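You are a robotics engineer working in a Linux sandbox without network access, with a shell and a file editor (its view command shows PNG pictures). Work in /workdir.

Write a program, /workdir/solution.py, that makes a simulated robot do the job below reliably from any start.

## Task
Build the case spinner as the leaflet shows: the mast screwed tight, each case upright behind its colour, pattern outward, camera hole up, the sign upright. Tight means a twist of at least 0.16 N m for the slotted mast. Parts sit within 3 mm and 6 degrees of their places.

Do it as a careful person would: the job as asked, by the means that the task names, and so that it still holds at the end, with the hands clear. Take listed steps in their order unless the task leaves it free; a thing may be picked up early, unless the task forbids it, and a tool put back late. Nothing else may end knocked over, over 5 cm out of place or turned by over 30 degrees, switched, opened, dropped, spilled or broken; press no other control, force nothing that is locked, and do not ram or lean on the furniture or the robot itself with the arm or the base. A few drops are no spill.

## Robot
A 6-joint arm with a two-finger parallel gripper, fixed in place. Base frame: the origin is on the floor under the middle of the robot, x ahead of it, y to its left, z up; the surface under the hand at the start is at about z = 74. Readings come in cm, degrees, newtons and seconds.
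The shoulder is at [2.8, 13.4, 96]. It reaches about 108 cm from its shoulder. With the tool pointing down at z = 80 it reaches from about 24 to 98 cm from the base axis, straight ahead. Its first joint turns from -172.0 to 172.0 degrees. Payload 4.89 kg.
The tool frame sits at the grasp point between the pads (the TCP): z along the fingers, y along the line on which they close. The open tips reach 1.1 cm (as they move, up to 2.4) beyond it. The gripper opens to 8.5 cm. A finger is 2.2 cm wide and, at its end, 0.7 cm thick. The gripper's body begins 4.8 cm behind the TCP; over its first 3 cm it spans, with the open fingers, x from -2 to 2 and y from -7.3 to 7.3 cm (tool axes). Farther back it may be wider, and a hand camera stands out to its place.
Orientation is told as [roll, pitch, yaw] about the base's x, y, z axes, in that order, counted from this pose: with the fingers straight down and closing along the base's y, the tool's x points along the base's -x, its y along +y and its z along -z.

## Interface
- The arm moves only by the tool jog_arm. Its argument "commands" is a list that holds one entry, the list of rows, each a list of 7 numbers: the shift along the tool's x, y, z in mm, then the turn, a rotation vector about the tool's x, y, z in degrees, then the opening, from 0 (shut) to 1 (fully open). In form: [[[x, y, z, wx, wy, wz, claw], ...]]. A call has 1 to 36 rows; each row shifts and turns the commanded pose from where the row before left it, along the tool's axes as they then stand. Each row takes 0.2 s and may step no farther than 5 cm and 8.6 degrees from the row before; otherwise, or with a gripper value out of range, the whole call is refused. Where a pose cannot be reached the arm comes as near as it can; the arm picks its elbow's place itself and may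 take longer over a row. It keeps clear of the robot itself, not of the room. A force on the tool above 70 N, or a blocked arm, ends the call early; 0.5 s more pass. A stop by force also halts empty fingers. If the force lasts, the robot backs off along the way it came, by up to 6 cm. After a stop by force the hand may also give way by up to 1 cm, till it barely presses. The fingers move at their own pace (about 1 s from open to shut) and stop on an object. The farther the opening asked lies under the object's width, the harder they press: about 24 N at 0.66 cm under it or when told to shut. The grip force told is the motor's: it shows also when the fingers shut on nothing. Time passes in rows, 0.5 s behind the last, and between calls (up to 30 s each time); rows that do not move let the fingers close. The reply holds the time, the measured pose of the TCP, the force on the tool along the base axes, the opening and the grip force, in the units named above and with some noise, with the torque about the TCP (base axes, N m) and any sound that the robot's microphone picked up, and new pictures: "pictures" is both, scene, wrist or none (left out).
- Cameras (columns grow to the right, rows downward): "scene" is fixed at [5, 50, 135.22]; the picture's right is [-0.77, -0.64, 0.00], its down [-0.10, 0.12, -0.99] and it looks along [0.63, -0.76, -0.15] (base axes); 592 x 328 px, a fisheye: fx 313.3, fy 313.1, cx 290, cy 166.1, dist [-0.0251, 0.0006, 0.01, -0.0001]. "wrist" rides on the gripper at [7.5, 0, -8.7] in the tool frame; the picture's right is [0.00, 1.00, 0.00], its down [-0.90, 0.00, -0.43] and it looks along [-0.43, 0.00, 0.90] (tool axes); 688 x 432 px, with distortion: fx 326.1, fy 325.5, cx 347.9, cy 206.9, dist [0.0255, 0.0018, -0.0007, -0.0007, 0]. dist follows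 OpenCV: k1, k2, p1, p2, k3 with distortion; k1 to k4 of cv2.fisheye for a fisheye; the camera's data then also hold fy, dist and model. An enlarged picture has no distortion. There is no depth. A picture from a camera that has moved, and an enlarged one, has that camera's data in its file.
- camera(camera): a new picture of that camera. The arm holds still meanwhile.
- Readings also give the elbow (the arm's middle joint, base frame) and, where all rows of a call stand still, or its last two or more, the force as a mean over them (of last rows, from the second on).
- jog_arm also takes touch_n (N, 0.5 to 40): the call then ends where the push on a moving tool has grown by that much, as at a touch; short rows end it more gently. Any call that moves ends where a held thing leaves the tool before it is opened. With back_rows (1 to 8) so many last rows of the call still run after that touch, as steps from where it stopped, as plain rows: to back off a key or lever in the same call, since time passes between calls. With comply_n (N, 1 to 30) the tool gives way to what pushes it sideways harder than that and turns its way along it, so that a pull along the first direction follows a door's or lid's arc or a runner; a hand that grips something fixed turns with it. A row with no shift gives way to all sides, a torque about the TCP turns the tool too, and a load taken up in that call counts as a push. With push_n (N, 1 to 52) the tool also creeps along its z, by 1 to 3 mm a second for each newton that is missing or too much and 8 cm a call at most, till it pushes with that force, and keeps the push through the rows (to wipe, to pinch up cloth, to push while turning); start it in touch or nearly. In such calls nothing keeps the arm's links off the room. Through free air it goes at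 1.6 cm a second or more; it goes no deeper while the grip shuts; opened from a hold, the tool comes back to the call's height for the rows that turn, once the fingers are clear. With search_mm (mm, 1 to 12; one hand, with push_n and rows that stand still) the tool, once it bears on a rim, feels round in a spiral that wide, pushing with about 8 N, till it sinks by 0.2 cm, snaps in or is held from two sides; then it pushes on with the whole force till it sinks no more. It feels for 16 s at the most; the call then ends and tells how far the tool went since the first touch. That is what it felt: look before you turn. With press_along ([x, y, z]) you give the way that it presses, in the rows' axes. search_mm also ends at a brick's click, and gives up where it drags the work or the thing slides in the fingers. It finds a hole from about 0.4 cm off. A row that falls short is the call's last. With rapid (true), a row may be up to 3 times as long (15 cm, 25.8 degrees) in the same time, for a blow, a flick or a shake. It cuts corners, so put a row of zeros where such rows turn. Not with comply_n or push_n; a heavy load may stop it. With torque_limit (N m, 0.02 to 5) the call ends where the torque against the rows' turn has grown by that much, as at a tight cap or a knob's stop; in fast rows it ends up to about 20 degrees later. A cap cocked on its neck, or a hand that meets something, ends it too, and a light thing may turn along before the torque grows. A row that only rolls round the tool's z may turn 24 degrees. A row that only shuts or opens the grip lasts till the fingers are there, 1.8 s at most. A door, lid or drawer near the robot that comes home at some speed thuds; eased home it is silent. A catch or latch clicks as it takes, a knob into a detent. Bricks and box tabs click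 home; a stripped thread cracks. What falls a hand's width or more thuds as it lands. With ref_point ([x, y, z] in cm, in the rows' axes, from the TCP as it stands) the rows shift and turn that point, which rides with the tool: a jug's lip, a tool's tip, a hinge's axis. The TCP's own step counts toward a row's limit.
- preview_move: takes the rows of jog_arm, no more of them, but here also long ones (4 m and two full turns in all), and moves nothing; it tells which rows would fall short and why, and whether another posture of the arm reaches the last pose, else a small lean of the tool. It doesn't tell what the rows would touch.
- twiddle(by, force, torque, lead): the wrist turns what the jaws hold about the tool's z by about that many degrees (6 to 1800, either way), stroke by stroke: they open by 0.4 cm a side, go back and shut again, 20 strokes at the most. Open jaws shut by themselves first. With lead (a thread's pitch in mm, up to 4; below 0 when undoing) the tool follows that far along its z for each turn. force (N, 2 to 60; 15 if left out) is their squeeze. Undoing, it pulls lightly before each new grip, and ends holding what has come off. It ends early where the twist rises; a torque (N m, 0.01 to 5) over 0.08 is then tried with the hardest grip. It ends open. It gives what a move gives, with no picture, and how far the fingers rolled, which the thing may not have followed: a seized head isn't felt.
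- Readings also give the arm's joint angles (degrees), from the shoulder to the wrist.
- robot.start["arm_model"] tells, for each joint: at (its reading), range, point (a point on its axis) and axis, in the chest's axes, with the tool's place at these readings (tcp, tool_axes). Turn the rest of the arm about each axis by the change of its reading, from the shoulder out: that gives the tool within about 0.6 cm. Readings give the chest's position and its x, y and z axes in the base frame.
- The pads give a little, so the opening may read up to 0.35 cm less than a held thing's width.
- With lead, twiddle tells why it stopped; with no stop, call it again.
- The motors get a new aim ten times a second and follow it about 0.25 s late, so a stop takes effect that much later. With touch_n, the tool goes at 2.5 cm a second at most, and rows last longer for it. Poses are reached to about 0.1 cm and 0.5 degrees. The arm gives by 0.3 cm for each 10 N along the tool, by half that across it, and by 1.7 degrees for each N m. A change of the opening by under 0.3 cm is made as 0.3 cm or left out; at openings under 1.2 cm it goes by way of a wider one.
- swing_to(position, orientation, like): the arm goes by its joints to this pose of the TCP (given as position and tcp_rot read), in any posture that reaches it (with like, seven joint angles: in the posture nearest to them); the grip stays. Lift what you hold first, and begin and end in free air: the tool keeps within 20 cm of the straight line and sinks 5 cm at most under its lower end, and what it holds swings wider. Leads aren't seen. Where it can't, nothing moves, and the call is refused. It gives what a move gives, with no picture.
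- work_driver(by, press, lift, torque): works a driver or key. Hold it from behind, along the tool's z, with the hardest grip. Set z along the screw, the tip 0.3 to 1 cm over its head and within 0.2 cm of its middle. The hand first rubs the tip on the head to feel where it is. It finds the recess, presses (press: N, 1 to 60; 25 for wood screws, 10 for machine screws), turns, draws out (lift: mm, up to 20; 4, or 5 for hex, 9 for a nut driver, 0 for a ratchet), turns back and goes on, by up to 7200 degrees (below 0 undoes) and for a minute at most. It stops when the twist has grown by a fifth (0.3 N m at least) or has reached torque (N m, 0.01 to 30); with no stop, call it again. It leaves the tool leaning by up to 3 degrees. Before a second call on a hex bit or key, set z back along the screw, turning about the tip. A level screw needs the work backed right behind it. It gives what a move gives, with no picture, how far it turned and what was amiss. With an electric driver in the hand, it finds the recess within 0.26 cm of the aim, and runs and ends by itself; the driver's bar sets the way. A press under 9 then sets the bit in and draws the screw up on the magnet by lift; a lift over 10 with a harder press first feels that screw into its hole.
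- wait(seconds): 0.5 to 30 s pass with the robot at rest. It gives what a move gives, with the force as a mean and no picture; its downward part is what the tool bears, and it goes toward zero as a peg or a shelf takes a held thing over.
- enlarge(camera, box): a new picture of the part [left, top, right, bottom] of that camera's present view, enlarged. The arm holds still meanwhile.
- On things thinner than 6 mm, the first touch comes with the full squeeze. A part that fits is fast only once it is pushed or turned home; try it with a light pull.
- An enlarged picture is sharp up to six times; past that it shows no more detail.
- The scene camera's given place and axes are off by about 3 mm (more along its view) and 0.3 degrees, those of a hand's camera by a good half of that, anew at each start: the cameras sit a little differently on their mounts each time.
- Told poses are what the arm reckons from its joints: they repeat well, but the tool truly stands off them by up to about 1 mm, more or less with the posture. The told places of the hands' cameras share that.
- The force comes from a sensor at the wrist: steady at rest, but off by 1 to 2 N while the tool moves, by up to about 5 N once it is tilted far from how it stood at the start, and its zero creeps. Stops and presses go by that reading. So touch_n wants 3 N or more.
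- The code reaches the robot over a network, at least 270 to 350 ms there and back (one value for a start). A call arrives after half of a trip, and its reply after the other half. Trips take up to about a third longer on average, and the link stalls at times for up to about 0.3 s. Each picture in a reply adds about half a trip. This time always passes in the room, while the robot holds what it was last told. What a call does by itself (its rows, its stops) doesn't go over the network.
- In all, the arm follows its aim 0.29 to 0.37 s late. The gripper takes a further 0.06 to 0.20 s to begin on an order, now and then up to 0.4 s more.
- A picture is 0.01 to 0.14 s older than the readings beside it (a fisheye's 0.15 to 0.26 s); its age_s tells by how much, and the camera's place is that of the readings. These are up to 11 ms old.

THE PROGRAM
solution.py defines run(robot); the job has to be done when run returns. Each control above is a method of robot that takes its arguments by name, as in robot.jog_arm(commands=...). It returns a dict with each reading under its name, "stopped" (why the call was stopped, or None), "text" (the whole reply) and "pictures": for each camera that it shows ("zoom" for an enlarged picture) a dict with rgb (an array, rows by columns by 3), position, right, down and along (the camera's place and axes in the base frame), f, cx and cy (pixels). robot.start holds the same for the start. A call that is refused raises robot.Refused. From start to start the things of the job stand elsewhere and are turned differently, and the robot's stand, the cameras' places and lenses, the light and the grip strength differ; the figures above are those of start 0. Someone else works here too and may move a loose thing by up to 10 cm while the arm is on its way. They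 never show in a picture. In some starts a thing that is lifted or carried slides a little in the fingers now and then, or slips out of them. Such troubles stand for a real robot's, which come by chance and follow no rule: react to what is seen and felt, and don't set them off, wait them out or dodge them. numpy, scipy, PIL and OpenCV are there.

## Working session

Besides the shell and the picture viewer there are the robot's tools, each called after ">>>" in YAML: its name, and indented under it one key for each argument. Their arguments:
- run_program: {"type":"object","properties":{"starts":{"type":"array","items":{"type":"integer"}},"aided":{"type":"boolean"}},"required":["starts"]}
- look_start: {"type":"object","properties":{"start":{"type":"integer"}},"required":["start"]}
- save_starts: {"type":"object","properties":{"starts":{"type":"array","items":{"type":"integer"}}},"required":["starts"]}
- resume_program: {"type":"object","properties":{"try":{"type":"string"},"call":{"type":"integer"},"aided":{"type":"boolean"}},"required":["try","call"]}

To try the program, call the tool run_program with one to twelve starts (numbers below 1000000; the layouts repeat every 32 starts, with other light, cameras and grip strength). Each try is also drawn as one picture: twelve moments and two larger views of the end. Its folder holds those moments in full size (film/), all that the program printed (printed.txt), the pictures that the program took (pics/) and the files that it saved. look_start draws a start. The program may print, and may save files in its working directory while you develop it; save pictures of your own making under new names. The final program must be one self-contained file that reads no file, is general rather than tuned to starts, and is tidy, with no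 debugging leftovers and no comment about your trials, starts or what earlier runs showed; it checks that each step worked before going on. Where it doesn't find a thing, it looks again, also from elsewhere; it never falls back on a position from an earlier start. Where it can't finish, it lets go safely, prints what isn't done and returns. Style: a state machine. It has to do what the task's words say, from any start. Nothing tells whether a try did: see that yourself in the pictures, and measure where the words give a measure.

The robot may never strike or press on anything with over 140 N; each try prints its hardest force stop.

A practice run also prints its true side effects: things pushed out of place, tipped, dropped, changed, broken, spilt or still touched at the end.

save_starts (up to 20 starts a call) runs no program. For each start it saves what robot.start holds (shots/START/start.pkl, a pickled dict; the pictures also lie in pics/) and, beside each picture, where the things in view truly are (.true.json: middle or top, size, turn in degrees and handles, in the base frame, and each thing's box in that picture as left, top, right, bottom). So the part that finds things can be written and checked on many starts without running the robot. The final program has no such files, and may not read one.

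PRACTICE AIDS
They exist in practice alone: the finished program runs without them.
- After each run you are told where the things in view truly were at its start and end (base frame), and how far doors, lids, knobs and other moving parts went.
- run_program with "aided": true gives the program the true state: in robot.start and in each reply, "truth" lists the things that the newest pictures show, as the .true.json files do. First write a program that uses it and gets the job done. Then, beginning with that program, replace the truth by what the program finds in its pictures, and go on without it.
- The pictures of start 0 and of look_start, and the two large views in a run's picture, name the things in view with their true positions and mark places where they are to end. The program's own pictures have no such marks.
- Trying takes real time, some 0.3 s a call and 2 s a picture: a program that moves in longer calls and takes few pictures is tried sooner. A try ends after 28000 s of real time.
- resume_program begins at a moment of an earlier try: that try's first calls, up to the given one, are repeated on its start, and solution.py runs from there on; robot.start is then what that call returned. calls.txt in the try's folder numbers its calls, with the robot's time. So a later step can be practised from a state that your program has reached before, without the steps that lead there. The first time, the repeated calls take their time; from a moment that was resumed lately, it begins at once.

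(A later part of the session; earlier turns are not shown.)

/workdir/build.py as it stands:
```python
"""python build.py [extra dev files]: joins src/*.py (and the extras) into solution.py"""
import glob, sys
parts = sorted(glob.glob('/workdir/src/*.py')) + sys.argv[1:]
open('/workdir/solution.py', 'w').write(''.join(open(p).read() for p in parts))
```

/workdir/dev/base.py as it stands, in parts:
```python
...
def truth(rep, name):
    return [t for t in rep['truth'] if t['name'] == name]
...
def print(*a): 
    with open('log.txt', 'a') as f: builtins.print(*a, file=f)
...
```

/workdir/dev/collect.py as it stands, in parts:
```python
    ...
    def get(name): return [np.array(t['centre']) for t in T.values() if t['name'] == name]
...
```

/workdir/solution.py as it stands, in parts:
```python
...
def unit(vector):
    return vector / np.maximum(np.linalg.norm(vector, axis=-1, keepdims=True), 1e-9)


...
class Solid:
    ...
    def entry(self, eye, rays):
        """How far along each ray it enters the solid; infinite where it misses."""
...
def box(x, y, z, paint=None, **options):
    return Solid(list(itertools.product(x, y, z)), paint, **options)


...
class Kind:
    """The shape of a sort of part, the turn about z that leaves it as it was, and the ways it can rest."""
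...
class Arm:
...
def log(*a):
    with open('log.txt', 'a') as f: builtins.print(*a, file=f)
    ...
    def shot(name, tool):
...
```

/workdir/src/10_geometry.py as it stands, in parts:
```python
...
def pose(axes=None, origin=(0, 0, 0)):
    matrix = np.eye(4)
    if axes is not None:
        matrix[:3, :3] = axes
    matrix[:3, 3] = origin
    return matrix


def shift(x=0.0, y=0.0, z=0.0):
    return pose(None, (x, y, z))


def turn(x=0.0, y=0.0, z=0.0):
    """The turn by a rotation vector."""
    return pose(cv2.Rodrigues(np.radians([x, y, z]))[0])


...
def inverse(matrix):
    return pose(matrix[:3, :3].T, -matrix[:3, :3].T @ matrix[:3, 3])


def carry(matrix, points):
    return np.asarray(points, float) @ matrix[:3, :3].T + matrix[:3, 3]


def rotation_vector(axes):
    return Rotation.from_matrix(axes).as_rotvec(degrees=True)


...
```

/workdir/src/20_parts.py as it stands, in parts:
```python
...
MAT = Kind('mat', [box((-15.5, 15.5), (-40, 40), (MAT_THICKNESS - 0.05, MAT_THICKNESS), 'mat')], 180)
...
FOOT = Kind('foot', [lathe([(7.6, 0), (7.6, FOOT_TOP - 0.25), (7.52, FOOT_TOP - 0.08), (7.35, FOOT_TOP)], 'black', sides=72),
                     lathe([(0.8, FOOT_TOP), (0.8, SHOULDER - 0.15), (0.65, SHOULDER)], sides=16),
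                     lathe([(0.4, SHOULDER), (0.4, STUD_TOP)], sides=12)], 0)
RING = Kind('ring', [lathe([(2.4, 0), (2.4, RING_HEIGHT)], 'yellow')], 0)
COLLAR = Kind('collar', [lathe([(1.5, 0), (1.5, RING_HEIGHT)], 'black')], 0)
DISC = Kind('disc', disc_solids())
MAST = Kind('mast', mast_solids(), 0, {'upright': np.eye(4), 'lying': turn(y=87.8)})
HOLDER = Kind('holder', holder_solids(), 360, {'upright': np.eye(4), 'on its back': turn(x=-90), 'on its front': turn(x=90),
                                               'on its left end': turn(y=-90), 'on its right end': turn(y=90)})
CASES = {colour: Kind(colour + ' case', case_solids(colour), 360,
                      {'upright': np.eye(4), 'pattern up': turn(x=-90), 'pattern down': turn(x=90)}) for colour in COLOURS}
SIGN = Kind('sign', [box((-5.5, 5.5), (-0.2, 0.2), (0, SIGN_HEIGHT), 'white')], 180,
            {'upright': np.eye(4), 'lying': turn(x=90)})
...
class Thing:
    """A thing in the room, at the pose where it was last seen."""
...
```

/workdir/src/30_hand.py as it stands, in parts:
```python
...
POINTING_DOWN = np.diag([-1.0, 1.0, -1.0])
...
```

>>> run_program:
  starts: [33,34,35,45,46,56,57,60,61,43,49,54]
  aided: true

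```text
start 33: the program ran to its end; ended at 96 s after 46 calls; force stops 0; side effects: none; picture: runs/011_start33/film.png
truly, at the start (base frame, cm): wide bearing ring middle [56.8, 13.5, 75.2], turned -30.0 degrees; small collar middle [61.3, 23.7, 75.2], turned 9.0 degrees; case holder middle [54.4, -13.2, 77.8], turned -164.0 degrees; orange flower case middle [80.8, 31.5, 82.3], turned -90.0 degrees; case holder middle [63.5, -7.0, 77.8], turned 117.0 degrees; green star case middle [80.8, -20.5, 82.3], turned -90.0 degrees; case holder middle [49.3, -3.6, 74.9], turned -105.0 degrees; blue dragon case middle [80.8, 43.5, 82.3], turned -90.0 degrees; case holder middle [65.0, -20.5, 77.8], turned -90.0 degrees; pink dotted case middle [80.8, -8.5, 82.3], turned -90.0 degrees; spinner disc middle [65.0, 39.5, 76.1], turned -70.0 degrees; shop sign middle [73.0, -16.5, 77.8], turned -90.0 degrees; slotted mast middle [73.0, -2.5, 82.7], turned -90.0 degrees; spinner foot middle [69.5, 11.5, 78.4], turned -90.0 degrees
truly, at the end (base frame, cm): wide bearing ring middle [56.8, 13.5, 75.2], turned -30.0 degrees; small collar middle [61.3, 23.7, 75.2], turned 9.0 degrees; case holder middle [54.4, -13.2, 77.8], turned -164.0 degrees; orange flower case middle [80.8, 31.5, 82.3], turned -90.0 degrees; case holder middle [63.5, -7.0, 77.8], turned 117.0 degrees; green star case middle [80.8, -20.5, 82.3], turned -90.0 degrees; case holder middle [49.3, -3.6, 74.9], turned -105.0 degrees; blue dragon case middle [80.8, 43.5, 82.3], turned -90.0 degrees; case holder middle [65.0, -20.5, 77.8], turned -90.0 degrees; pink dotted case middle [80.8, -8.5, 82.3], turned -90.0 degrees; spinner disc middle [65.0, 39.5, 76.1], turned -70.0 degrees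; shop sign middle [73.0, -16.5, 77.8], turned -90.0 degrees; slotted mast middle [73.0, -2.5, 82.7], turned -90.0 degrees; leaflet middle [99.0, 11.5, 87.3], turned -90.0 degrees; spinner foot middle [69.5, 11.5, 78.4], turned -90.0 degrees; spinner work mat middle [69.5, 11.5, 75.6], turned -90.0 degrees

start 34: the program crashed; ended at 4 s after 2 calls; force stops 0; side effects: none; picture: runs/011_start34/film.png
truly, at the start (base frame, cm): wide bearing ring middle [61.0, 8.6, 75.2], turned -158.0 degrees; small collar middle [70.4, 17.9, 75.2], turned -69.0 degrees; case holder middle [68.8, -33.4, 77.8], turned -7.0 degrees; orange flower case middle [85.8, 26.5, 82.3], turned -90.0 degrees; case holder middle [61.2, -24.9, 77.8], turned 47.0 degrees; green star case middle [85.8, -25.5, 82.3], turned -90.0 degrees; case holder middle [54.5, -9.4, 74.9], turned 85.0 degrees; blue dragon case middle [85.8, 38.5, 82.3], turned -90.0 degrees; case holder middle [73.1, -21.7, 77.8], turned 88.0 degrees; pink dotted case middle [85.8, -13.5, 82.3], turned -90.0 degrees; spinner disc middle [63.2, 33.7, 76.1], turned 114.0 degrees; shop sign middle [78.0, -21.5, 77.8], turned -90.0 degrees; slotted mast middle [76.6, -5.5, 76.2], turned 174.0 degrees; spinner foot middle [74.5, 6.5, 78.4], turned -90.0 degrees; spinner work mat middle [74.5, 6.5, 75.6], turned -90.0 degrees
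truly, at the end (base frame, cm): wide bearing ring middle [61.0, 8.6, 75.2], turned -158.0 degrees; small collar middle [70.4, 17.9, 75.2], turned -69.0 degrees; case holder middle [68.8, -33.4, 77.8], turned -7.0 degrees; orange flower case middle [85.8, 26.5, 82.3], turned -90.0 degrees; case holder middle [61.2, -24.9, 77.8], turned 47.0 degrees; green star case middle [85.8, -25.5, 82.3], turned -90.0 degrees; case holder middle [54.5, -9.4, 74.9], turned 85.0 degrees; blue dragon case middle [85.8, 38.5, 82.3], turned -90.0 degrees; case holder middle [73.1, -21.7, 77.8], turned 88.0 degrees; pink dotted case middle [85.8, -13.5, 82.3], turned -90.0 degrees; spinner disc middle [63.2, 33.7, 76.1], turned 114.0 degrees; shop sign middle [78.0, -21.5, 77.8], turned -90.0 degrees; slotted mast middle [76.6, -5.5, 76.2], turned 174.0 degrees
Traceback (most recent call last):
  File "solution.py", line 447, in run
    f = get('spinner foot')[0] * [1, 1, 0] + [0, 0, 76]
        ~~~~~~~~~~~~~~~~~~~^^^
IndexError: list index out of range

start 35: the program ran to its end; ended at 95 s after 46 calls; force stops 0; side effects: none; picture: runs/011_start35/film.png
truly, at the start (base frame, cm): wide bearing ring middle [50.7, 2.6, 75.2], turned 75.0 degrees; small collar middle [55.5, 24.9, 75.2], turned 58.0 degrees; case holder middle [47.0, -8.2, 77.0], turned -79.0 degrees; orange flower case middle [75.8, 31.5, 82.3], turned -90.0 degrees; case holder middle [53.0, -20.5, 77.8], turned -90.0 degrees; green star case middle [75.8, -20.5, 82.3], turned -90.0 degrees; case holder middle [45.4, -22.6, 77.0], turned 96.0 degrees; blue dragon case middle [75.8, 43.5, 82.3], turned -90.0 degrees; case holder middle [59.4, -21.5, 77.8], turned 41.0 degrees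; pink dotted case middle [75.8, -8.5, 82.3], turned -90.0 degrees; spinner disc middle [57.9, 40.5, 76.1], turned 102.0 degrees; shop sign middle [68.0, -16.5, 77.8], turned -90.0 degrees; slotted mast middle [68.3, -3.9, 76.2], turned 112.0 degrees; spinner foot middle [64.5, 11.5, 78.4], turned -90.0 degrees; spinner work mat middle [64.5, 11.5, 75.6], turned -90.0 degrees
truly, at the end (base frame, cm): wide bearing ring middle [50.7, 2.6, 75.2], turned 75.0 degrees; small collar middle [55.5, 24.9, 75.2], turned 58.0 degrees; case holder middle [47.0, -8.2, 77.0], turned -79.0 degrees; orange flower case middle [75.8, 31.5, 82.3], turned -90.0 degrees; case holder middle [53.0, -20.5, 77.8], turned -90.0 degrees; green star case middle [75.8, -20.5, 82.3], turned -90.0 degrees; case holder middle [45.4, -22.6, 77.0], turned 96.0 degrees; blue dragon case middle [75.8, 43.5, 82.3], turned -90.0 degrees; case holder middle [59.4, -21.5, 77.8], turned 41.0 degrees; pink dotted case middle [75.8, -8.5, 82.3], turned -90.0 degrees; spinner disc middle [57.9, 40.5, 76.1], turned 102.0 degrees; shop sign middle [68.0, -16.5, 77.8], turned -90.0 degrees; slotted mast middle [68.3, -3.9, 76.2], turned 112.0 degrees; leaflet middle [94.0, 11.5, 87.3], turned -90.0 degrees; spinner foot middle [64.5, 11.5, 78.4], turned -90.0 degrees; spinner work mat middle [64.5, 11.5, 75.6], turned -90.0 degrees

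start 45: the program ran to its end; ended at 97 s after 46 calls; force stops 0; side effects: none; picture: runs/011_start45/film.png
truly, at the start (base frame, cm): wide bearing ring middle [50.5, 27.8, 75.2], turned 57.0 degrees; small collar middle [62.0, 28.6, 75.2], turned 43.0 degrees; case holder middle [52.0, 0.6, 77.8], turned 12.0 degrees; orange flower case middle [75.8, 36.5, 82.3], turned -90.0 degrees; case holder middle [55.6, -20.5, 77.8], turned 121.0 degrees; green star case middle [75.8, -15.5, 82.3], turned -90.0 degrees; case holder middle [46.5, 12.8, 77.5], turned 44.0 degrees; blue dragon case middle [75.8, 48.5, 82.3], turned -90.0 degrees; case holder middle [63.6, -11.9, 77.8], turned 92.0 degrees; pink dotted case middle [75.8, -3.5, 82.3], turned -90.0 degrees; spinner disc middle [58.4, 46.7, 76.1], turned -107.0 degrees; shop sign middle [68.0, -11.5, 77.8], turned -90.0 degrees; slotted mast middle [68.0, 2.5, 82.7], turned -90.0 degrees
truly, at the end (base frame, cm): wide bearing ring middle [50.5, 27.8, 75.2], turned 57.0 degrees; small collar middle [62.0, 28.6, 75.2], turned 43.0 degrees; case holder middle [52.0, 0.6, 77.8], turned 12.0 degrees; orange flower case middle [75.8, 36.5, 82.3], turned -90.0 degrees; case holder middle [55.6, -20.5, 77.8], turned 121.0 degrees; green star case middle [75.8, -15.5, 82.3], turned -90.0 degrees; case holder middle [46.5, 12.8, 77.5], turned 44.0 degrees; blue dragon case middle [75.8, 48.5, 82.3], turned -90.0 degrees; case holder middle [63.6, -11.9, 77.8], turned 92.0 degrees; pink dotted case middle [75.8, -3.5, 82.3], turned -90.0 degrees; spinner disc middle [58.4, 46.7, 76.1], turned -107.0 degrees; shop sign middle [68.0, -11.5, 77.8], turned -90.0 degrees; slotted mast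 middle [68.0, 2.5, 82.7], turned -90.0 degrees; leaflet middle [94.0, 16.5, 87.3], turned -90.0 degrees; spinner foot middle [64.5, 16.5, 78.4], turned -90.0 degrees; spinner work mat middle [64.5, 16.5, 75.6], turned -90.0 degrees

start 46: the program ran to its end; ended at 96 s after 46 calls; force stops 0; side effects: none; picture: runs/011_start46/film.png
truly, at the start (base frame, cm): wide bearing ring middle [78.6, 14.2, 75.2], turned 131.0 degrees; small collar middle [61.0, 25.0, 75.2], turned -90.0 degrees; case holder middle [50.8, -32.5, 74.9], turned 7.0 degrees; orange flower case middle [75.8, 31.5, 82.3], turned -90.0 degrees; case holder middle [49.3, -22.2, 77.8], turned -25.0 degrees; green star case middle [75.8, -20.5, 82.3], turned -90.0 degrees; case holder middle [62.6, -4.4, 77.8], turned 75.0 degrees; blue dragon case middle [75.8, 43.5, 82.3], turned -90.0 degrees; case holder middle [63.4, -15.2, 77.8], turned -62.0 degrees; pink dotted case middle [75.8, -8.5, 82.3], turned -90.0 degrees; spinner disc middle [60.0, 39.5, 76.1], turned -70.0 degrees; shop sign middle [68.0, -16.5, 77.8], turned -90.0 degrees; slotted mast middle [68.0, -2.5, 82.7], turned -90.0 degrees; spinner foot middle [64.5, 11.5, 78.4], turned -90.0 degrees; spinner work mat middle [64.5, 11.5, 75.6], turned -90.0 degrees
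truly, at the end (base frame, cm): wide bearing ring middle [78.6, 14.2, 75.2], turned 131.0 degrees; small collar middle [61.0, 25.0, 75.2], turned -90.0 degrees; case holder middle [50.8, -32.5, 74.9], turned 7.0 degrees; orange flower case middle [75.8, 31.5, 82.3], turned -90.0 degrees; case holder middle [49.3, -22.2, 77.8], turned -25.0 degrees; green star case middle [75.8, -20.5, 82.3], turned -90.0 degrees; case holder middle [62.6, -4.4, 77.8], turned 75.0 degrees; blue dragon case middle [75.8, 43.5, 82.3], turned -90.0 degrees; case holder middle [63.4, -15.2, 77.8], turned -62.0 degrees; pink dotted case middle [75.8, -8.5, 82.3], turned -90.0 degrees; spinner disc middle [60.0, 39.5, 76.1], turned -70.0 degrees; shop sign middle [68.0, -16.5, 77.8], turned -90.0 degrees; slotted mast middle [68.0, -2.5, 82.7], turned -90.0 degrees; leaflet middle [98.4, 15.1, 87.3], turned -88.0 degrees; spinner foot middle [64.5, 11.5, 78.4], turned -90.0 degrees; spinner work mat middle [64.5, 11.5, 75.6], turned -90.0 degrees

start 56: the program crashed; ended at 3 s after 2 calls; force stops 0; side effects: none; picture: runs/011_start56/film.png
truly, at the start (base frame, cm): wide bearing ring middle [60.5, -2.2, 75.2], turned -95.0 degrees; small collar middle [71.0, 15.0, 75.2], turned -90.0 degrees; case holder middle [55.7, -23.8, 77.0], turned 109.0 degrees; orange flower case middle [85.8, 21.5, 82.3], turned -90.0 degrees; case holder middle [91.8, -40.3, 77.0], turned -157.0 degrees; green star case middle [85.8, -30.5, 82.3], turned -90.0 degrees; case holder middle [60.5, -35.1, 77.8], turned 108.0 degrees; blue dragon case middle [85.8, 33.5, 82.3], turned -90.0 degrees; case holder middle [70.7, -26.5, 77.8], turned 114.0 degrees; pink dotted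 case middle [85.8, -18.5, 82.3], turned -90.0 degrees; spinner disc middle [63.0, 32.1, 76.1], turned 68.0 degrees; shop sign middle [78.0, -26.5, 77.8], turned -90.0 degrees; slotted mast middle [78.0, -12.5, 82.7], turned -90.0 degrees
truly, at the end (base frame, cm): wide bearing ring middle [60.5, -2.2, 75.2], turned -95.0 degrees; small collar middle [71.0, 15.0, 75.2], turned -90.0 degrees; case holder middle [55.7, -23.8, 77.0], turned 109.0 degrees; orange flower case middle [85.8, 21.5, 82.3], turned -90.0 degrees; case holder middle [91.8, -40.3, 77.0], turned -157.0 degrees; green star case middle [85.8, -30.5, 82.3], turned -90.0 degrees; case holder middle [60.5, -35.1, 77.8], turned 108.0 degrees; blue dragon case middle [85.8, 33.5, 82.3], turned -90.0 degrees; case holder middle [70.7, -26.5, 77.8], turned 114.0 degrees; pink dotted case middle [85.8, -18.5, 82.3], turned -90.0 degrees; spinner disc middle [63.0, 32.1, 76.1], turned 68.0 degrees; shop sign middle [78.0, -26.5, 77.8], turned -90.0 degrees; slotted mast middle [78.0, -12.5, 82.7], turned -90.0 degrees
Traceback (most recent call last):
  File "solution.py", line 447, in run
    f = get('spinner foot')[0] * [1, 1, 0] + [0, 0, 76]
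        ~~~~~~~~~~~~~~~~~~~^^^
IndexError: list index out of range

start 57: the program crashed; ended at 4 s after 2 calls; force stops 0; side effects: none; picture: runs/011_start57/film.png
truly, at the start (base frame, cm): wide bearing ring middle [65.8, 9.4, 75.2], turned -94.0 degrees; small collar middle [76.0, 25.0, 75.2], turned -90.0 degrees; case holder middle [64.1, 1.8, 77.8], turned -7.0 degrees; orange flower case middle [90.8, 31.5, 82.3], turned -90.0 degrees; case holder middle [65.2, -24.0, 77.8], turned 5.0 degrees; green star case middle [90.8, -20.5, 82.3], turned -90.0 degrees; case holder middle [87.5, -27.0, 77.8], turned 1.0 degrees; blue dragon case middle [90.8, 43.5, 82.3], turned -90.0 degrees; case holder middle [77.9, -16.5, 77.8], turned -79.0 degrees; pink dotted case middle [90.8, -8.5, 82.3], turned -90.0 degrees; spinner disc middle [75.0, 39.5, 76.1], turned -70.0 degrees; shop sign middle [83.0, -16.5, 77.8], turned -90.0 degrees; slotted mast middle [83.0, -2.5, 82.7], turned -90.0 degrees
truly, at the end (base frame, cm): wide bearing ring middle [65.8, 9.4, 75.2], turned -94.0 degrees; small collar middle [76.0, 25.0, 75.2], turned -90.0 degrees; case holder middle [64.1, 1.8, 77.8], turned -7.0 degrees; orange flower case middle [90.8, 31.5, 82.3], turned -90.0 degrees; case holder middle [65.2, -24.0, 77.8], turned 5.0 degrees; green star case middle [90.8, -20.5, 82.3], turned -90.0 degrees; case holder middle [87.5, -27.0, 77.8], turned 1.0 degrees; blue dragon case middle [90.8, 43.5, 82.3], turned -90.0 degrees; case holder middle [77.9, -16.5, 77.8], turned -79.0 degrees; pink dotted case middle [90.8, -8.5, 82.3], turned -90.0 degrees; spinner disc middle [75.0, 39.5, 76.1], turned -70.0 degrees; shop sign middle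 [83.0, -16.5, 77.8], turned -90.0 degrees; slotted mast middle [83.0, -2.5, 82.7], turned -90.0 degrees
Traceback (most recent call last):
  File "solution.py", line 447, in run
    f = get('spinner foot')[0] * [1, 1, 0] + [0, 0, 76]
        ~~~~~~~~~~~~~~~~~~~^^^
IndexError: list index out of range

start 60: the program crashed; ended at 3 s after 2 calls; force stops 0; side effects: none; picture: runs/011_start60/film.png
truly, at the start (base frame, cm): wide bearing ring middle [60.4, 25.4, 75.2], turned -4.0 degrees; small collar middle [67.6, 27.5, 75.2], turned 95.0 degrees; case holder middle [66.4, 4.0, 77.8], turned -165.0 degrees; orange flower case middle [85.8, 36.5, 82.3], turned -90.0 degrees; case holder middle [55.7, 0.4, 77.0], turned 88.0 degrees; green star case middle [85.8, -15.5, 82.3], turned -90.0 degrees; case holder middle [54.4, 15.3, 75.1], turned 54.0 degrees; blue dragon case middle [85.8, 48.5, 82.3], turned -90.0 degrees; case holder middle [73.2, -13.9, 77.8], turned -122.0 degrees; pink dotted case middle [85.8, -3.5, 82.3], turned -90.0 degrees; spinner disc middle [64.6, 42.8, 76.1], turned -180.0 degrees; shop sign middle [78.0, -11.5, 77.8], turned -90.0 degrees; slotted mast middle [75.6, 2.8, 76.2], turned 139.0 degrees; spinner foot middle [74.5, 16.5, 78.4], turned -90.0 degrees; spinner work mat middle [74.5, 16.5, 75.6], turned -90.0 degrees
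truly, at the end (base frame, cm): wide bearing ring middle [60.4, 25.4, 75.2], turned -4.0 degrees; small collar middle [67.6, 27.5, 75.2], turned 95.0 degrees; case holder middle [66.4, 4.0, 77.8], turned -165.0 degrees; orange flower case middle [85.8, 36.5, 82.3], turned -90.0 degrees; case holder middle [55.7, 0.4, 77.0], turned 88.0 degrees; green star case middle [85.8, -15.5, 82.3], turned -90.0 degrees; case holder middle [54.4, 15.3, 75.1], turned 54.0 degrees; blue dragon case middle [85.8, 48.5, 82.3], turned -90.0 degrees; case holder middle [73.2, -13.9, 77.8], turned -122.0 degrees; pink dotted case middle [85.8, -3.5, 82.3], turned -90.0 degrees; spinner disc middle [64.6, 42.8, 76.1], turned -180.0 degrees; shop sign middle [78.0, -11.5, 77.8], turned -90.0 degrees; slotted mast middle [75.6, 2.8, 76.2], turned 139.0 degrees
Traceback (most recent call last):
  File "solution.py", line 447, in run
    f = get('spinner foot')[0] * [1, 1, 0] + [0, 0, 76]
        ~~~~~~~~~~~~~~~~~~~^^^
IndexError: list index out of range

start 61: the program ran to its end; ended at 98 s after 46 calls; force stops 0; side effects: none; picture: runs/011_start61/film.png
truly, at the start (base frame, cm): wide bearing ring middle [51.2, 17.6, 75.2], turned 175.0 degrees; small collar middle [64.9, 19.5, 75.2], turned -180.0 degrees; case holder middle [56.3, -6.8, 77.8], turned 156.0 degrees; orange flower case middle [75.8, 26.5, 82.3], turned -90.0 degrees; case holder middle [45.7, -37.8, 74.9], turned 108.0 degrees; green star case middle [75.8, -25.5, 82.3], turned -90.0 degrees; case holder middle [46.1, -22.8, 77.0], turned 109.0 degrees; blue dragon case middle [75.8, 38.5, 82.3], turned -90.0 degrees; case holder middle [62.2, -26.1, 77.8], turned -146.0 degrees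; pink dotted case middle [75.8, -13.5, 82.3], turned -90.0 degrees; spinner disc middle [53.3, 32.8, 76.1], turned -173.0 degrees; shop sign middle [68.0, -21.5, 77.8], turned -90.0 degrees; slotted mast middle [69.6, -6.4, 76.2], turned -4.0 degrees; spinner foot middle [64.5, 6.5, 78.4], turned -90.0 degrees; spinner work mat middle [64.5, 6.5, 75.6], turned -90.0 degrees
truly, at the end (base frame, cm): wide bearing ring middle [51.2, 17.6, 75.2], turned 175.0 degrees; small collar middle [64.9, 19.5, 75.2], turned -180.0 degrees; case holder middle [56.3, -6.8, 77.8], turned 156.0 degrees; orange flower case middle [75.8, 26.5, 82.3], turned -90.0 degrees; case holder middle [45.7, -37.8, 74.9], turned 108.0 degrees; green star case middle [75.8, -25.5, 82.3], turned -90.0 degrees; case holder middle [46.1, -22.8, 77.0], turned 109.0 degrees; blue dragon case middle [75.8, 38.5, 82.3], turned -90.0 degrees; case holder middle [62.2, -26.1, 77.8], turned -146.0 degrees; pink dotted case middle [75.8, -13.5, 82.3], turned -90.0 degrees; spinner disc middle [53.3, 32.8, 76.1], turned -173.0 degrees; shop sign middle [68.0, -21.5, 77.8], turned -90.0 degrees; slotted mast middle [69.6, -6.4, 76.2], turned -4.0 degrees; spinner foot middle [64.5, 6.5, 78.4], turned -90.0 degrees; spinner work mat middle [64.5, 6.5, 75.6], turned -90.0 degrees; leaflet middle [98.8, 5.5, 87.3], turned -91.0 degrees

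start 43: the program ran to its end; ended at 94 s after 46 calls; force stops 0; side effects: none; picture: runs/011_start43/film.png
truly, at the start (base frame, cm): wide bearing ring middle [46.1, 7.0, 75.2], turned -58.0 degrees; small collar middle [57.5, 18.7, 75.2], turned 2.0 degrees; case holder middle [69.5, -32.4, 77.8], turned 0.0 degrees; orange flower case middle [70.8, 26.5, 82.3], turned -90.0 degrees; case holder middle [47.3, -7.8, 77.8], turned 85.0 degrees; green star case middle [70.8, -25.5, 82.3], turned -90.0 degrees; case holder middle [52.8, -8.3, 77.8], turned 76.0 degrees; blue dragon case middle [70.8, 38.5, 82.3], turned -90.0 degrees; case holder middle [53.0, -25.8, 77.8], turned -15.0 degrees; pink dotted case middle [70.8, -13.5, 82.3], turned -90.0 degrees; spinner disc middle [51.4, 36.9, 76.1], turned -111.0 degrees; shop sign middle [63.0, -21.5, 77.8], turned -90.0 degrees; slotted mast middle [63.0, -7.5, 82.7], turned -90.0 degrees; spinner foot middle [59.5, 6.5, 78.4], turned -90.0 degrees; spinner work mat middle [59.5, 6.5, 75.6], turned -90.0 degrees
truly, at the end (base frame, cm): wide bearing ring middle [46.1, 7.0, 75.2], turned -58.0 degrees; small collar middle [57.5, 18.7, 75.2], turned 2.0 degrees; case holder middle [69.5, -32.4, 77.8], turned 0.0 degrees; orange flower case middle [70.8, 26.5, 82.3], turned -90.0 degrees; case holder middle [47.3, -7.8, 77.8], turned 85.0 degrees; green star case middle [70.8, -25.5, 82.3], turned -90.0 degrees; case holder middle [52.8, -8.3, 77.8], turned 76.0 degrees; blue dragon case middle [70.8, 38.5, 82.3], turned -90.0 degrees; case holder middle [53.0, -25.8, 77.8], turned -15.0 degrees; pink dotted case middle [70.8, -13.5, 82.3], turned -90.0 degrees; spinner disc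 middle [51.4, 36.9, 76.1], turned -111.0 degrees; shop sign middle [63.0, -21.5, 77.8], turned -90.0 degrees; slotted mast middle [63.0, -7.5, 82.7], turned -90.0 degrees; spinner foot middle [59.5, 6.5, 78.4], turned -90.0 degrees; leaflet middle [93.3, 6.1, 87.3], turned -91.0 degrees; spinner work mat middle [59.5, 6.5, 75.6], turned -90.0 degrees

start 49: the program crashed; ended at 3 s after 2 calls; force stops 0; side effects: none; picture: runs/011_start49/film.png
truly, at the start (base frame, cm): wide bearing ring middle [84.9, 3.4, 75.2], turned -79.0 degrees; small collar middle [66.0, 15.0, 75.2], turned -90.0 degrees; case holder middle [54.9, -23.7, 77.8], turned -2.0 degrees; orange flower case middle [80.8, 21.5, 82.3], turned -90.0 degrees; green star case middle [80.8, -30.5, 82.3], turned -90.0 degrees; case holder middle [54.4, 5.8, 77.8], turned 153.0 degrees; blue dragon case middle [80.8, 33.5, 82.3], turned -90.0 degrees; case holder middle [68.1, -23.5, 77.8], turned -100.0 degrees; pink dotted case middle [80.8, -18.5, 82.3], turned -90.0 degrees; spinner disc middle [65.0, 29.5, 76.1], turned -70.0 degrees; shop sign middle [73.0, -26.5, 77.8], turned -90.0 degrees; slotted mast middle [73.0, -12.5, 82.7], turned -90.0 degrees
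truly, at the end (base frame, cm): wide bearing ring middle [84.9, 3.4, 75.2], turned -79.0 degrees; small collar middle [66.0, 15.0, 75.2], turned -90.0 degrees; case holder middle [54.9, -23.7, 77.8], turned -2.0 degrees; orange flower case middle [80.8, 21.5, 82.3], turned -90.0 degrees; case holder middle [59.2, -34.9, 77.8], turned -104.0 degrees; green star case middle [80.8, -30.5, 82.3], turned -90.0 degrees; case holder middle [54.4, 5.8, 77.8], turned 153.0 degrees; blue dragon case middle [80.8, 33.5, 82.3], turned -90.0 degrees; case holder middle [68.1, -23.5, 77.8], turned -100.0 degrees; pink dotted case middle [80.8, -18.5, 82.3], turned -90.0 degrees; spinner disc middle [65.0, 29.5, 76.1], turned -70.0 degrees; shop sign middle [73.0, -26.5, 77.8], turned -90.0 degrees; slotted mast middle [73.0, -12.5, 82.7], turned -90.0 degrees
Traceback (most recent call last):
  File "solution.py", line 447, in run
    f = get('spinner foot')[0] * [1, 1, 0] + [0, 0, 76]
        ~~~~~~~~~~~~~~~~~~~^^^
IndexError: list index out of range

start 54: the program ran to its end; ended at 99 s after 48 calls; force stops 0; side effects: none; picture: runs/011_start54/film.png
truly, at the start (base frame, cm): wide bearing ring middle [50.1, 24.3, 75.2], turned 60.0 degrees; small collar middle [61.0, 35.0, 75.2], turned -90.0 degrees; case holder middle [50.4, 5.4, 77.8], turned 77.0 degrees; orange flower case middle [75.8, 41.5, 82.3], turned -90.0 degrees; case holder middle [45.9, -9.0, 77.0], turned -66.0 degrees; green star case middle [75.8, -10.5, 82.3], turned -90.0 degrees; case holder middle [59.1, 0.8, 77.8], turned 90.0 degrees; blue dragon case middle [75.8, 53.5, 82.3], turned -90.0 degrees; case holder middle [62.6, -11.1, 77.8], turned -86.0 degrees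; pink dotted case middle [75.8, 1.5, 82.3], turned -90.0 degrees; spinner disc middle [53.5, 50.4, 76.1], turned 83.0 degrees; shop sign middle [68.0, -6.5, 77.8], turned -90.0 degrees; slotted mast middle [68.0, 7.5, 82.7], turned -90.0 degrees; spinner foot middle [64.5, 21.5, 78.4], turned -90.0 degrees; spinner work mat middle [64.5, 21.5, 75.6], turned -90.0 degrees
truly, at the end (base frame, cm): wide bearing ring middle [50.1, 24.3, 75.2], turned 60.0 degrees; small collar middle [61.0, 35.0, 75.2], turned -90.0 degrees; case holder middle [50.4, 5.4, 77.8], turned 77.0 degrees; orange flower case middle [75.8, 41.5, 82.3], turned -90.0 degrees; case holder middle [45.9, -9.0, 77.0], turned -66.0 degrees; green star case middle [75.8, -10.5, 82.3], turned -90.0 degrees; case holder middle [59.1, 0.8, 77.8], turned 90.0 degrees; blue dragon case middle [75.8, 53.5, 82.3], turned -90.0 degrees; case holder middle [62.6, -11.1, 77.8], turned -86.0 degrees; pink dotted case middle [75.8, 1.5, 82.3], turned -90.0 degrees; spinner disc middle [53.5, 50.4, 76.1], turned 83.0 degrees; shop sign middle [68.0, -6.5, 77.8], turned -90.0 degrees; slotted mast middle [68.0, 7.5, 82.7], turned -90.0 degrees; red dummy phone middle [92.3, 43.3, 143.5], turned -89.0 degrees; white dummy phone middle [92.3, 34.7, 143.5], turned -87.0 degrees; green dummy phone middle [92.3, 51.9, 143.5], turned -93.0 degrees
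```

```bash
cd /workdir && cat runs/011_start33/log.txt | head -30; cat > tmp/sheet2.py <<'E'
import sys,pickle,cv2,numpy as np
# sheet2.py OUT scale start:name ...
out=sys.argv[1]; sc=float(sys.argv[2]); ims=[]
for a in sys.argv[3:]:
    s,n=a.split(':'); D=pickle.load(open(f'/workdir/runs/011_start{s}/data.pkl','rb'))['shots']
    im=np.ascontiguousarray(D[n]['pic']['rgb'][::-1,::-1,::-1]); im=cv2.resize(im,None,fx=sc,fy=sc,interpolation=cv2.INTER_AREA)
    cv2.putText(im,a,(5,20),0,0.6,(0,255,255),2); ims.append(im)
c=int(1400//ims[0].shape[1])
while len(ims)%c: ims.append(ims[0]*0)
cv2.imwrite(out,np.vstack([np.hstack(ims[i:i+c]) for i in range(0,len(ims),c)]))
E
python tmp/sheet2.py tmp/a.png 0.66 33:over 33:s1 33:s2 33:s3 33:s4 33:s5 33:s6 33:s7 33:h0a 33:m1 33:g1 33:c0 33:d1 33:k1 54:up
```

```text
over None 3.0 [0.07 0.14]
s1 None 6.9 [0.03 0.28]
s2 None 11.2 [0.11 0.14]
s3 None 14.7 [0.12 0.1 ]
s4 None 19.0 [0.13 0.28]
s5 None 22.3 [0.09 0.38]
s6 None 26.6 [0.1  0.14]
s7 None 29.8 [0.12 0.14]
h0a None 33.8 [0.08 0.2 ]
h0b None 38.7 [0.12 0.2 ]
h1a None 43.8 [0.17 0.2 ]
h1b None 48.8 [0.09 0.1 ]
m1 None 53.6 [0.17 0.2 ]
g1 None 57.1 [0.18 0.17]
c0 None 60.7 [0.12 0.22]
c1 None 64.8 [0.16 0.32]
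c2 None 69.5 [0.08 0.1 ]
c3 None 74.0 [0.16 0.3 ]
d0 None 77.5 [0.09 0.33]
d1 None 81.8 [0.11 0.36]
d2 None 86.5 [0.09 0.31]
d3 None 91.2 [0.12 0.1 ]
k1 None 95.4 [0.17 0.22]
up unreachable -4.800809103357032
```

View /workdir/tmp/a.png

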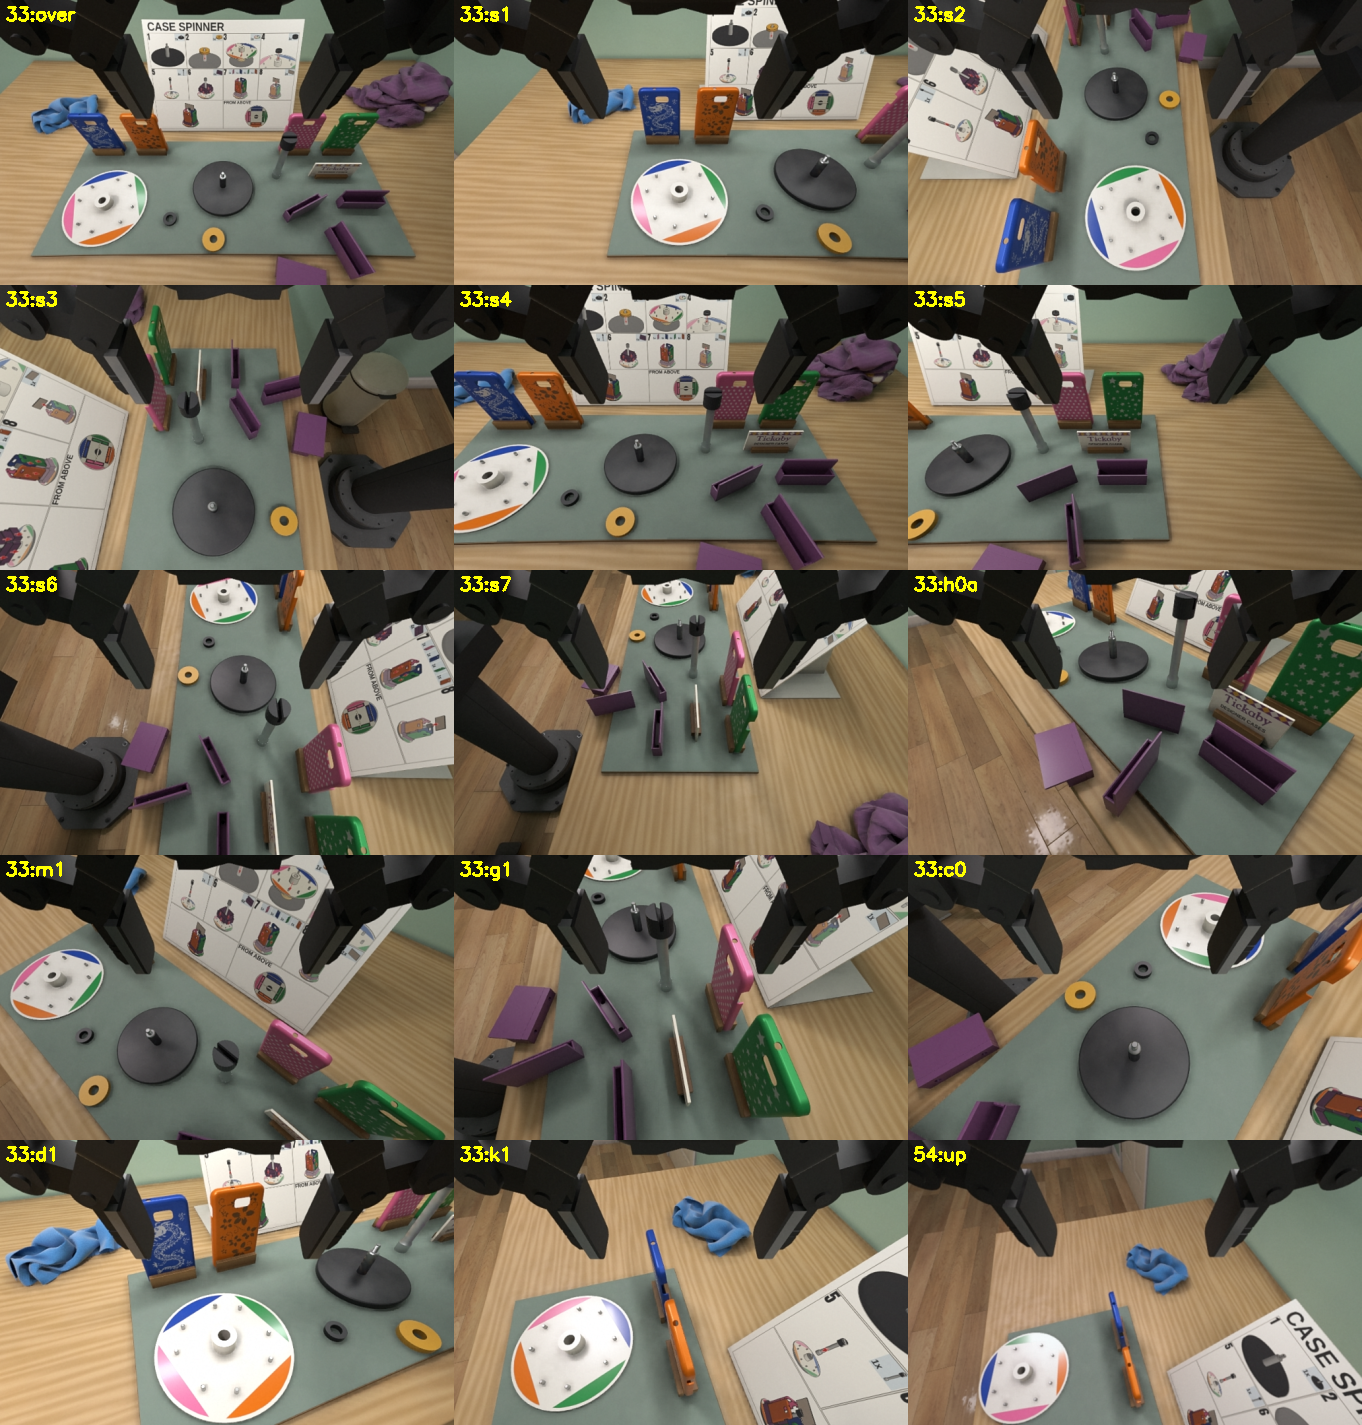

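```bash
cd /workdir && tail -1 runs/011_start54/log.txt | cut -c1-600; tail -3 runs/011_start54/calls.txt | cut -c1-300; cat > tmp/common.py <<'E'
import glob, pickle, numpy as np, cv2, sys, time
SRC=''.join(open(p).read() for p in sorted(glob.glob('/workdir/src/*.py')))
exec(compile(SRC,'src','exec'))
exec(open('/workdir/dev/truth.py').read())
STARTS=[33,35,43,45,46,54,61]
def load(s): return pickle.load(open(f'/workdir/runs/011_start{s}/data.pkl','rb'))
E
cat > dev/truth.py <<'E'

def truth_thing(t):
    """Thing from a truth record (dev only)"""
    n, c, yaw, tilt = t['name'], np.array(t['centre'], float), t['yaw'], t['tilt']
    if n == 'spinner foot': return Thing(FOOT, shift(c[0], c[1], 74.8))
    if n == 'spinner work mat': return Thing(MAT, shift(c[0], c[1], 74.0))
    kind = {'wide bearing ring': RING, 'small collar': COLLAR, 'spinner disc': DISC, 'slotted mast': MAST, 'case holder': HOLDER, 'shop sign': SIGN}.get(n)
    if n.endswith(' case'):
        kind = CASES[n.split()[0]]; R = turn(z=yaw) @ turn(x=tilt - 90)
    elif kind is None: return None
    elif kind is DISC: R = turn(z=yaw + 90)
    else: R = turn(z=yaw)
    return Thing(kind, shift(*c) @ R @ shift(*-kind.centre)) if (tilt < 3 or n.endswith(' case')) else None
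E
cat > tmp/col.py <<'E'
exec(open('/workdir/tmp/common.py').read())
import collections
def proj(p,P):
    d=P-p['position']; x=d@p['right']/(d@p['along']); y=d@p['down']/(d@p['along']); r=x*x+y*y; k=1+.0255*r+.0018*r*r
    return np.stack([p['cx']+p['f']*x*k,p['cy']+p['fy']*y*k],-1),d@p['along']
import matplotlib
E
python -c "import matplotlib; print(matplotlib.__version__)"; python - <<'E'
exec(open('/workdir/tmp/common.py').read())
D=load(33)
for n,s in D['shots'].items():
    p=s['pic']; C=pose(np.array([p['right'],p['down'],p['along']]).T,p['position']); M=inverse(s['tool'])@C
    if n in('over','s2','s6','c0','c3','d3','k1','h0a'): print(n,M[:3,3].round(3),rotation_vector(M[:3,:3]).round(2), p['age_s'])
E
```

```text
chest axes: [[1.0, 0.0, 0.0], [0.0, 1.0, 0.0], [0.0, 0.0, 1.0]] 97.9 [38.64 98.52]
46 95.5 s camera
47 97.9 s jog_arm
48 98.2 s camera
over [ 7.43  -0.015 -8.73 ] [-19.91 -20.12  88.28] 0.099
s2 [ 7.481  0.092 -8.774] [-20.11 -20.05  88.26] 0.098
s6 [ 7.556 -0.075 -8.769] [-19.91 -19.99  88.34] 0.092
h0a [ 7.443 -0.092 -8.78 ] [-19.82 -20.01  88.31] 0.104
c0 [ 7.576 -0.042 -8.746] [-19.91 -19.88  88.44] 0.098
c3 [ 7.55   0.07  -8.737] [-20.17 -19.91  88.32] 0.08
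d3 [ 7.621  0.017 -8.78 ] [-19.96 -19.9   88.35] 0.099
k1 [ 7.499 -0.064 -8.774] [-19.83 -19.97  88.29] 0.1Traceback (most recent call last):
  File "<string>", line 1, in <module>
    import matplotlib; print(matplotlib.__version__)
    ^^^^^^^^^^^^^^^^^
ModuleNotFoundError: No module named 'matplotlib'
```

```bash
cd /workdir && grep -n "^up" -A3 runs/011_start54/log.txt | cut -c1-400; python - <<'E'
exec(open('/workdir/tmp/common.py').read())
np.set_printoptions(suppress=True,linewidth=200)
for st in (33,45):
  D=load(st)
  s0=D['start']; p=s0['pictures']['wrist']; T=pose(Rotation.from_euler('xyz',s0['tcp_rot'],degrees=True).as_matrix()@POINTING_DOWN,s0['position']); print('start',(p['position']-carry(T,(7.5,0,-8.77))).round(2))
  for n,s in list(D['shots'].items())[::2]:
    p=s['pic']; C=pose(np.array([p['right'],p['down'],p['along']]).T,p['position'])
    N=pose(np.array([[0,1,0],[-np.cos(np.radians(25.49)),0,-np.sin(np.radians(25.49))],[-np.sin(np.radians(25.49)),0,np.cos(np.radians(25.49))]]).T,(7.5,0,-8.77))
    Tc=C@inverse(N)
    print(n,'cam-tool',(Tc-s['tool'])[:3,3].round(2),rotation_vector(Tc[:3,:3]@s['tool'][:3,:3].T).round(2),'cam-aim',(Tc-s['aim'])[:3,3].round(2),rotation_vector(Tc[:3,:3]@s['aim'][:3,:3].T).round(2))
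E
```

```text
24:up time: 97.9
25-position: [75.76, 41.77, 118.68]
26-tcp_rot: [-0.3, -8.2, 74.8]
27-wrist_force: [-0.6, 0.4, 0.3]
start [ 0.12 -0.01  0.  ]
over cam-tool [ 0.08 -0.03 -0.02] [-0.16 -0.04  0.03] cam-aim [ 0.05 -0.09 -0.03] [-0.06  0.06  0.05]
s2 cam-tool [ 0.11 -0.04  0.02] [-0.12 -0.02  0.11] cam-aim [ 0.1  -0.14 -0.01] [-0.12  0.08  0.01]
s4 cam-tool [ 0.12 -0.04 -0.01] [-0.07  0.01  0.05] cam-aim [ 0.04 -0.14 -0.01] [ 0.03  0.21 -0.12]
s6 cam-tool [ 0.08 -0.06 -0.01] [-0.05 -0.06  0.03] cam-aim [ 0.04 -0.14 -0.05] [-0.15  0.04  0.03]
h0a cam-tool [ 0.11 -0.04  0.01] [-0.16 -0.05  0.01] cam-aim [ 0.07 -0.09 -0.03] [-0.04  0.09  0.07]
h1a cam-tool [ 0.09 -0.02  0.01] [-0.08  0.01  0.09] cam-aim [-0.02 -0.14 -0.04] [-0.08  0.01  0.29]
m1 cam-tool [ 0.08 -0.06 -0.01] [-0.09 -0.01 -0.03] cam-aim [-0.01 -0.18 -0.08] [ 0.06  0.12 -0.02]
c0 cam-tool [ 0.09 -0.05 -0.04] [-0.11 -0.06 -0.04] cam-aim [ 0.01 -0.12 -0.07] [ 0.11 -0.01 -0.04]
c2 cam-tool [ 0.13 -0.04  0.02] [-0.09  0.05  0.12] cam-aim [ 0.09 -0.1  -0.02] [-0.02  0.12  0.12]
d0 cam-tool [ 0.12 -0.06  0.01] [-0.05 -0.05  0.05] cam-aim [ 0.06 -0.13  0.02] [ 0.15  0.2  -0.05]
d2 cam-tool [ 0.1  -0.02 -0.02] [-0.08 -0.02 -0.03] cam-aim [ 0.08 -0.11 -0.02] [ 0.05  0.03 -0.3 ]
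k1 cam-tool [ 0.06 -0.03 -0.01] [-0.14 -0.09  0.06] cam-aim [ 0.05 -0.2  -0.03] [0.01 0.08 0.09]
start [-0.05  0.14  0.03]
over cam-tool [ 0.    0.08 -0.02] [ 0.12 -0.02  0.01] cam-aim [-0.04  0.18 -0.06] [ 0.02 -0.02 -0.01]
s2 cam-tool [-0.03  0.13 -0.03] [-0.04 -0.01  0.11] cam-aim [-0.07  0.12 -0.05] [ 0.26 -0.11  0.  ]
s4 cam-tool [-0.04  0.07  0.01] [ 0.   -0.06 -0.01] cam-aim [-0.11  0.06 -0.04] [-0.09 -0.16  0.16]
s6 cam-tool [-0.04  0.07  0.01] [-0.   -0.11 -0.04] cam-aim [-0.08  0.07 -0.03] [-0.2  -0.21 -0.04]
h0a cam-tool [ 0.    0.13 -0.02] [-0.1  -0.07  0.  ] cam-aim [-0.05  0.12 -0.01] [-0.1  -0.07  0.1 ]
h1a cam-tool [ 0.01  0.13 -0.05] [-0.08  0.   -0.01] cam-aim [-0.1   0.12 -0.03] [ 0.06  0.01 -0.08]
m1 cam-tool [-0.06  0.1   0.05] [ 0.02 -0.04 -0.06] cam-aim [-0.17  0.11 -0.  ] [ 0.14 -0.19 -0.16]
c0 cam-tool [-0.01  0.08 -0.04] [ 0.02 -0.07 -0.06] cam-aim [-0.17  0.1  -0.07] [ 0.08 -0.15  0.04]
c2 cam-tool [-0.02  0.09 -0.01] [0.03 0.01 0.05] cam-aim [-0.14  0.1  -0.05] [ 0.1  -0.06  0.07]
d0 cam-tool [-0.03  0.11  0.02] [ 0.1  -0.09 -0.01] cam-aim [-0.07  0.18 -0.  ] [-0.12 -0.12 -0.11]
d2 cam-tool [-0.04  0.1  -0.01] [-0.02 -0.03  0.04] cam-aim [-0.12  0.15 -0.03] [-0.11  0.01 -0.06]
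k1 cam-tool [-0.03  0.11  0.02] [ 0.04 -0.03  0.02] cam-aim [-0.14  0.13  0.02] [ 0.16  0.04 -0.07]
```

```bash
cd /workdir
cat > tmp/col.py <<'E'
exec(open('/workdir/tmp/common.py').read())
import collections
np.set_printoptions(suppress=True,linewidth=200,precision=2)
acc=collections.defaultdict(list)
for st in STARTS:
    D=load(st); things=[t for t in map(truth_thing,D['truth']) if t]
    foot=[t for t in things if t.kind is FOOT][0]
    if not any(t.kind is MAT for t in things): things.append(Thing(MAT,shift(z=-.8)@foot.pose))
    things.append(Thing(Kind('table',[box((-21,19),(-50,50),(-1,0),'wood')]),shift(z=-.8)@foot.pose))
    mats=[]
    for n,s in D['shots'].items():
        if n=='up': continue
        p=s['pic']; C=pose(np.array([p['right'],p['down'],p['along']]).T,p['position'])
        v,u=np.mgrid[0:240:3,0:688:3]; px=np.stack([u.ravel(),v.ravel()],-1).astype(np.float32)
        K=np.array([[p['f'],0,p['cx']],[0,p['fy'],p['cy']],[0,0,1]])
        xy=cv2.undistortPoints(px[:,None],K,p['dist'])[:,0]; rays=unit(np.c_[xy,np.ones(len(xy))])@C[:3,:3].T
        best=np.full(len(rays),np.inf); lab=np.zeros(len(rays),int); names=['none']
        for t in things:
            I=inverse(t.pose); e=carry(I,C[:3,3]); r=rays@I[:3,:3].T
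            for so in t.kind.solids:
                d=so.centre-e; al=r@d; near=(d@d-al*al<so.radius**2)
                if not near.any(): continue
                en=np.full(len(r),np.inf); en[near]=so.entry(e,r[near].copy())
                nm=f'{t.kind.name}:{so.paint}'
                if nm not in names: names.append(nm)
                m=en<best; best[m]=en[m]; lab[m]=names.index(nm)
        lab=lab.reshape(u.shape); rgb=cv2.GaussianBlur(p['rgb'].astype(np.float32),(0,0),0.8)[0:240:3,0:688:3]+4
        L=np.log(rgb); F=np.stack([L[...,0]-L[...,1],L[...,2]-L[...,1],np.log(rgb.max(-1))],-1)
        er=lambda i: cv2.erode((lab==i).astype(np.uint8),np.ones((3,3)))>0
        ref=np.median(F[er(names.index('mat:mat'))],0); mats.append(ref)
        for i,nm in enumerate(names):
            m=er(i)
            if m.sum()>3: acc[nm].append(F[m]-ref)
    mats=np.array(mats); print(st,'mat',mats.mean(0),mats.std(0),np.exp(mats[:,2].min()).round(),np.exp(mats[:,2].max()).round())
q=[2,10,50,90,98]
for nm,v in sorted(acc.items()):
    if 'None' in nm or nm=='none': continue
    v=np.vstack(v); h=np.degrees(np.arctan2(v[:,1],v[:,0])); c=np.hypot(v[:,0],v[:,1])
    print(f'{nm:22s} hue',np.percentile(h,q).round(),'chroma',np.percentile(c,q),'light',np.percentile(v[:,2],q))
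pickle.dump({k:np.vstack(v) for k,v in acc.items()},open('/workdir/tmp/col.pkl','wb'))
E
time python tmp/col.py
```

```text
Traceback (most recent call last):
  File "/workdir/tmp/col.py", line 6, in <module>
    D=load(st); things=[t for t in map(truth_thing,D['truth']) if t]
                                   ~~~^^^^^^^^^^^^^^^^^^^^^^^^
  File "<string>", line 4, in truth_thing
KeyError: 'yaw'

real	0m0.576s
user	0m0.581s
sys	0m0.117s
```

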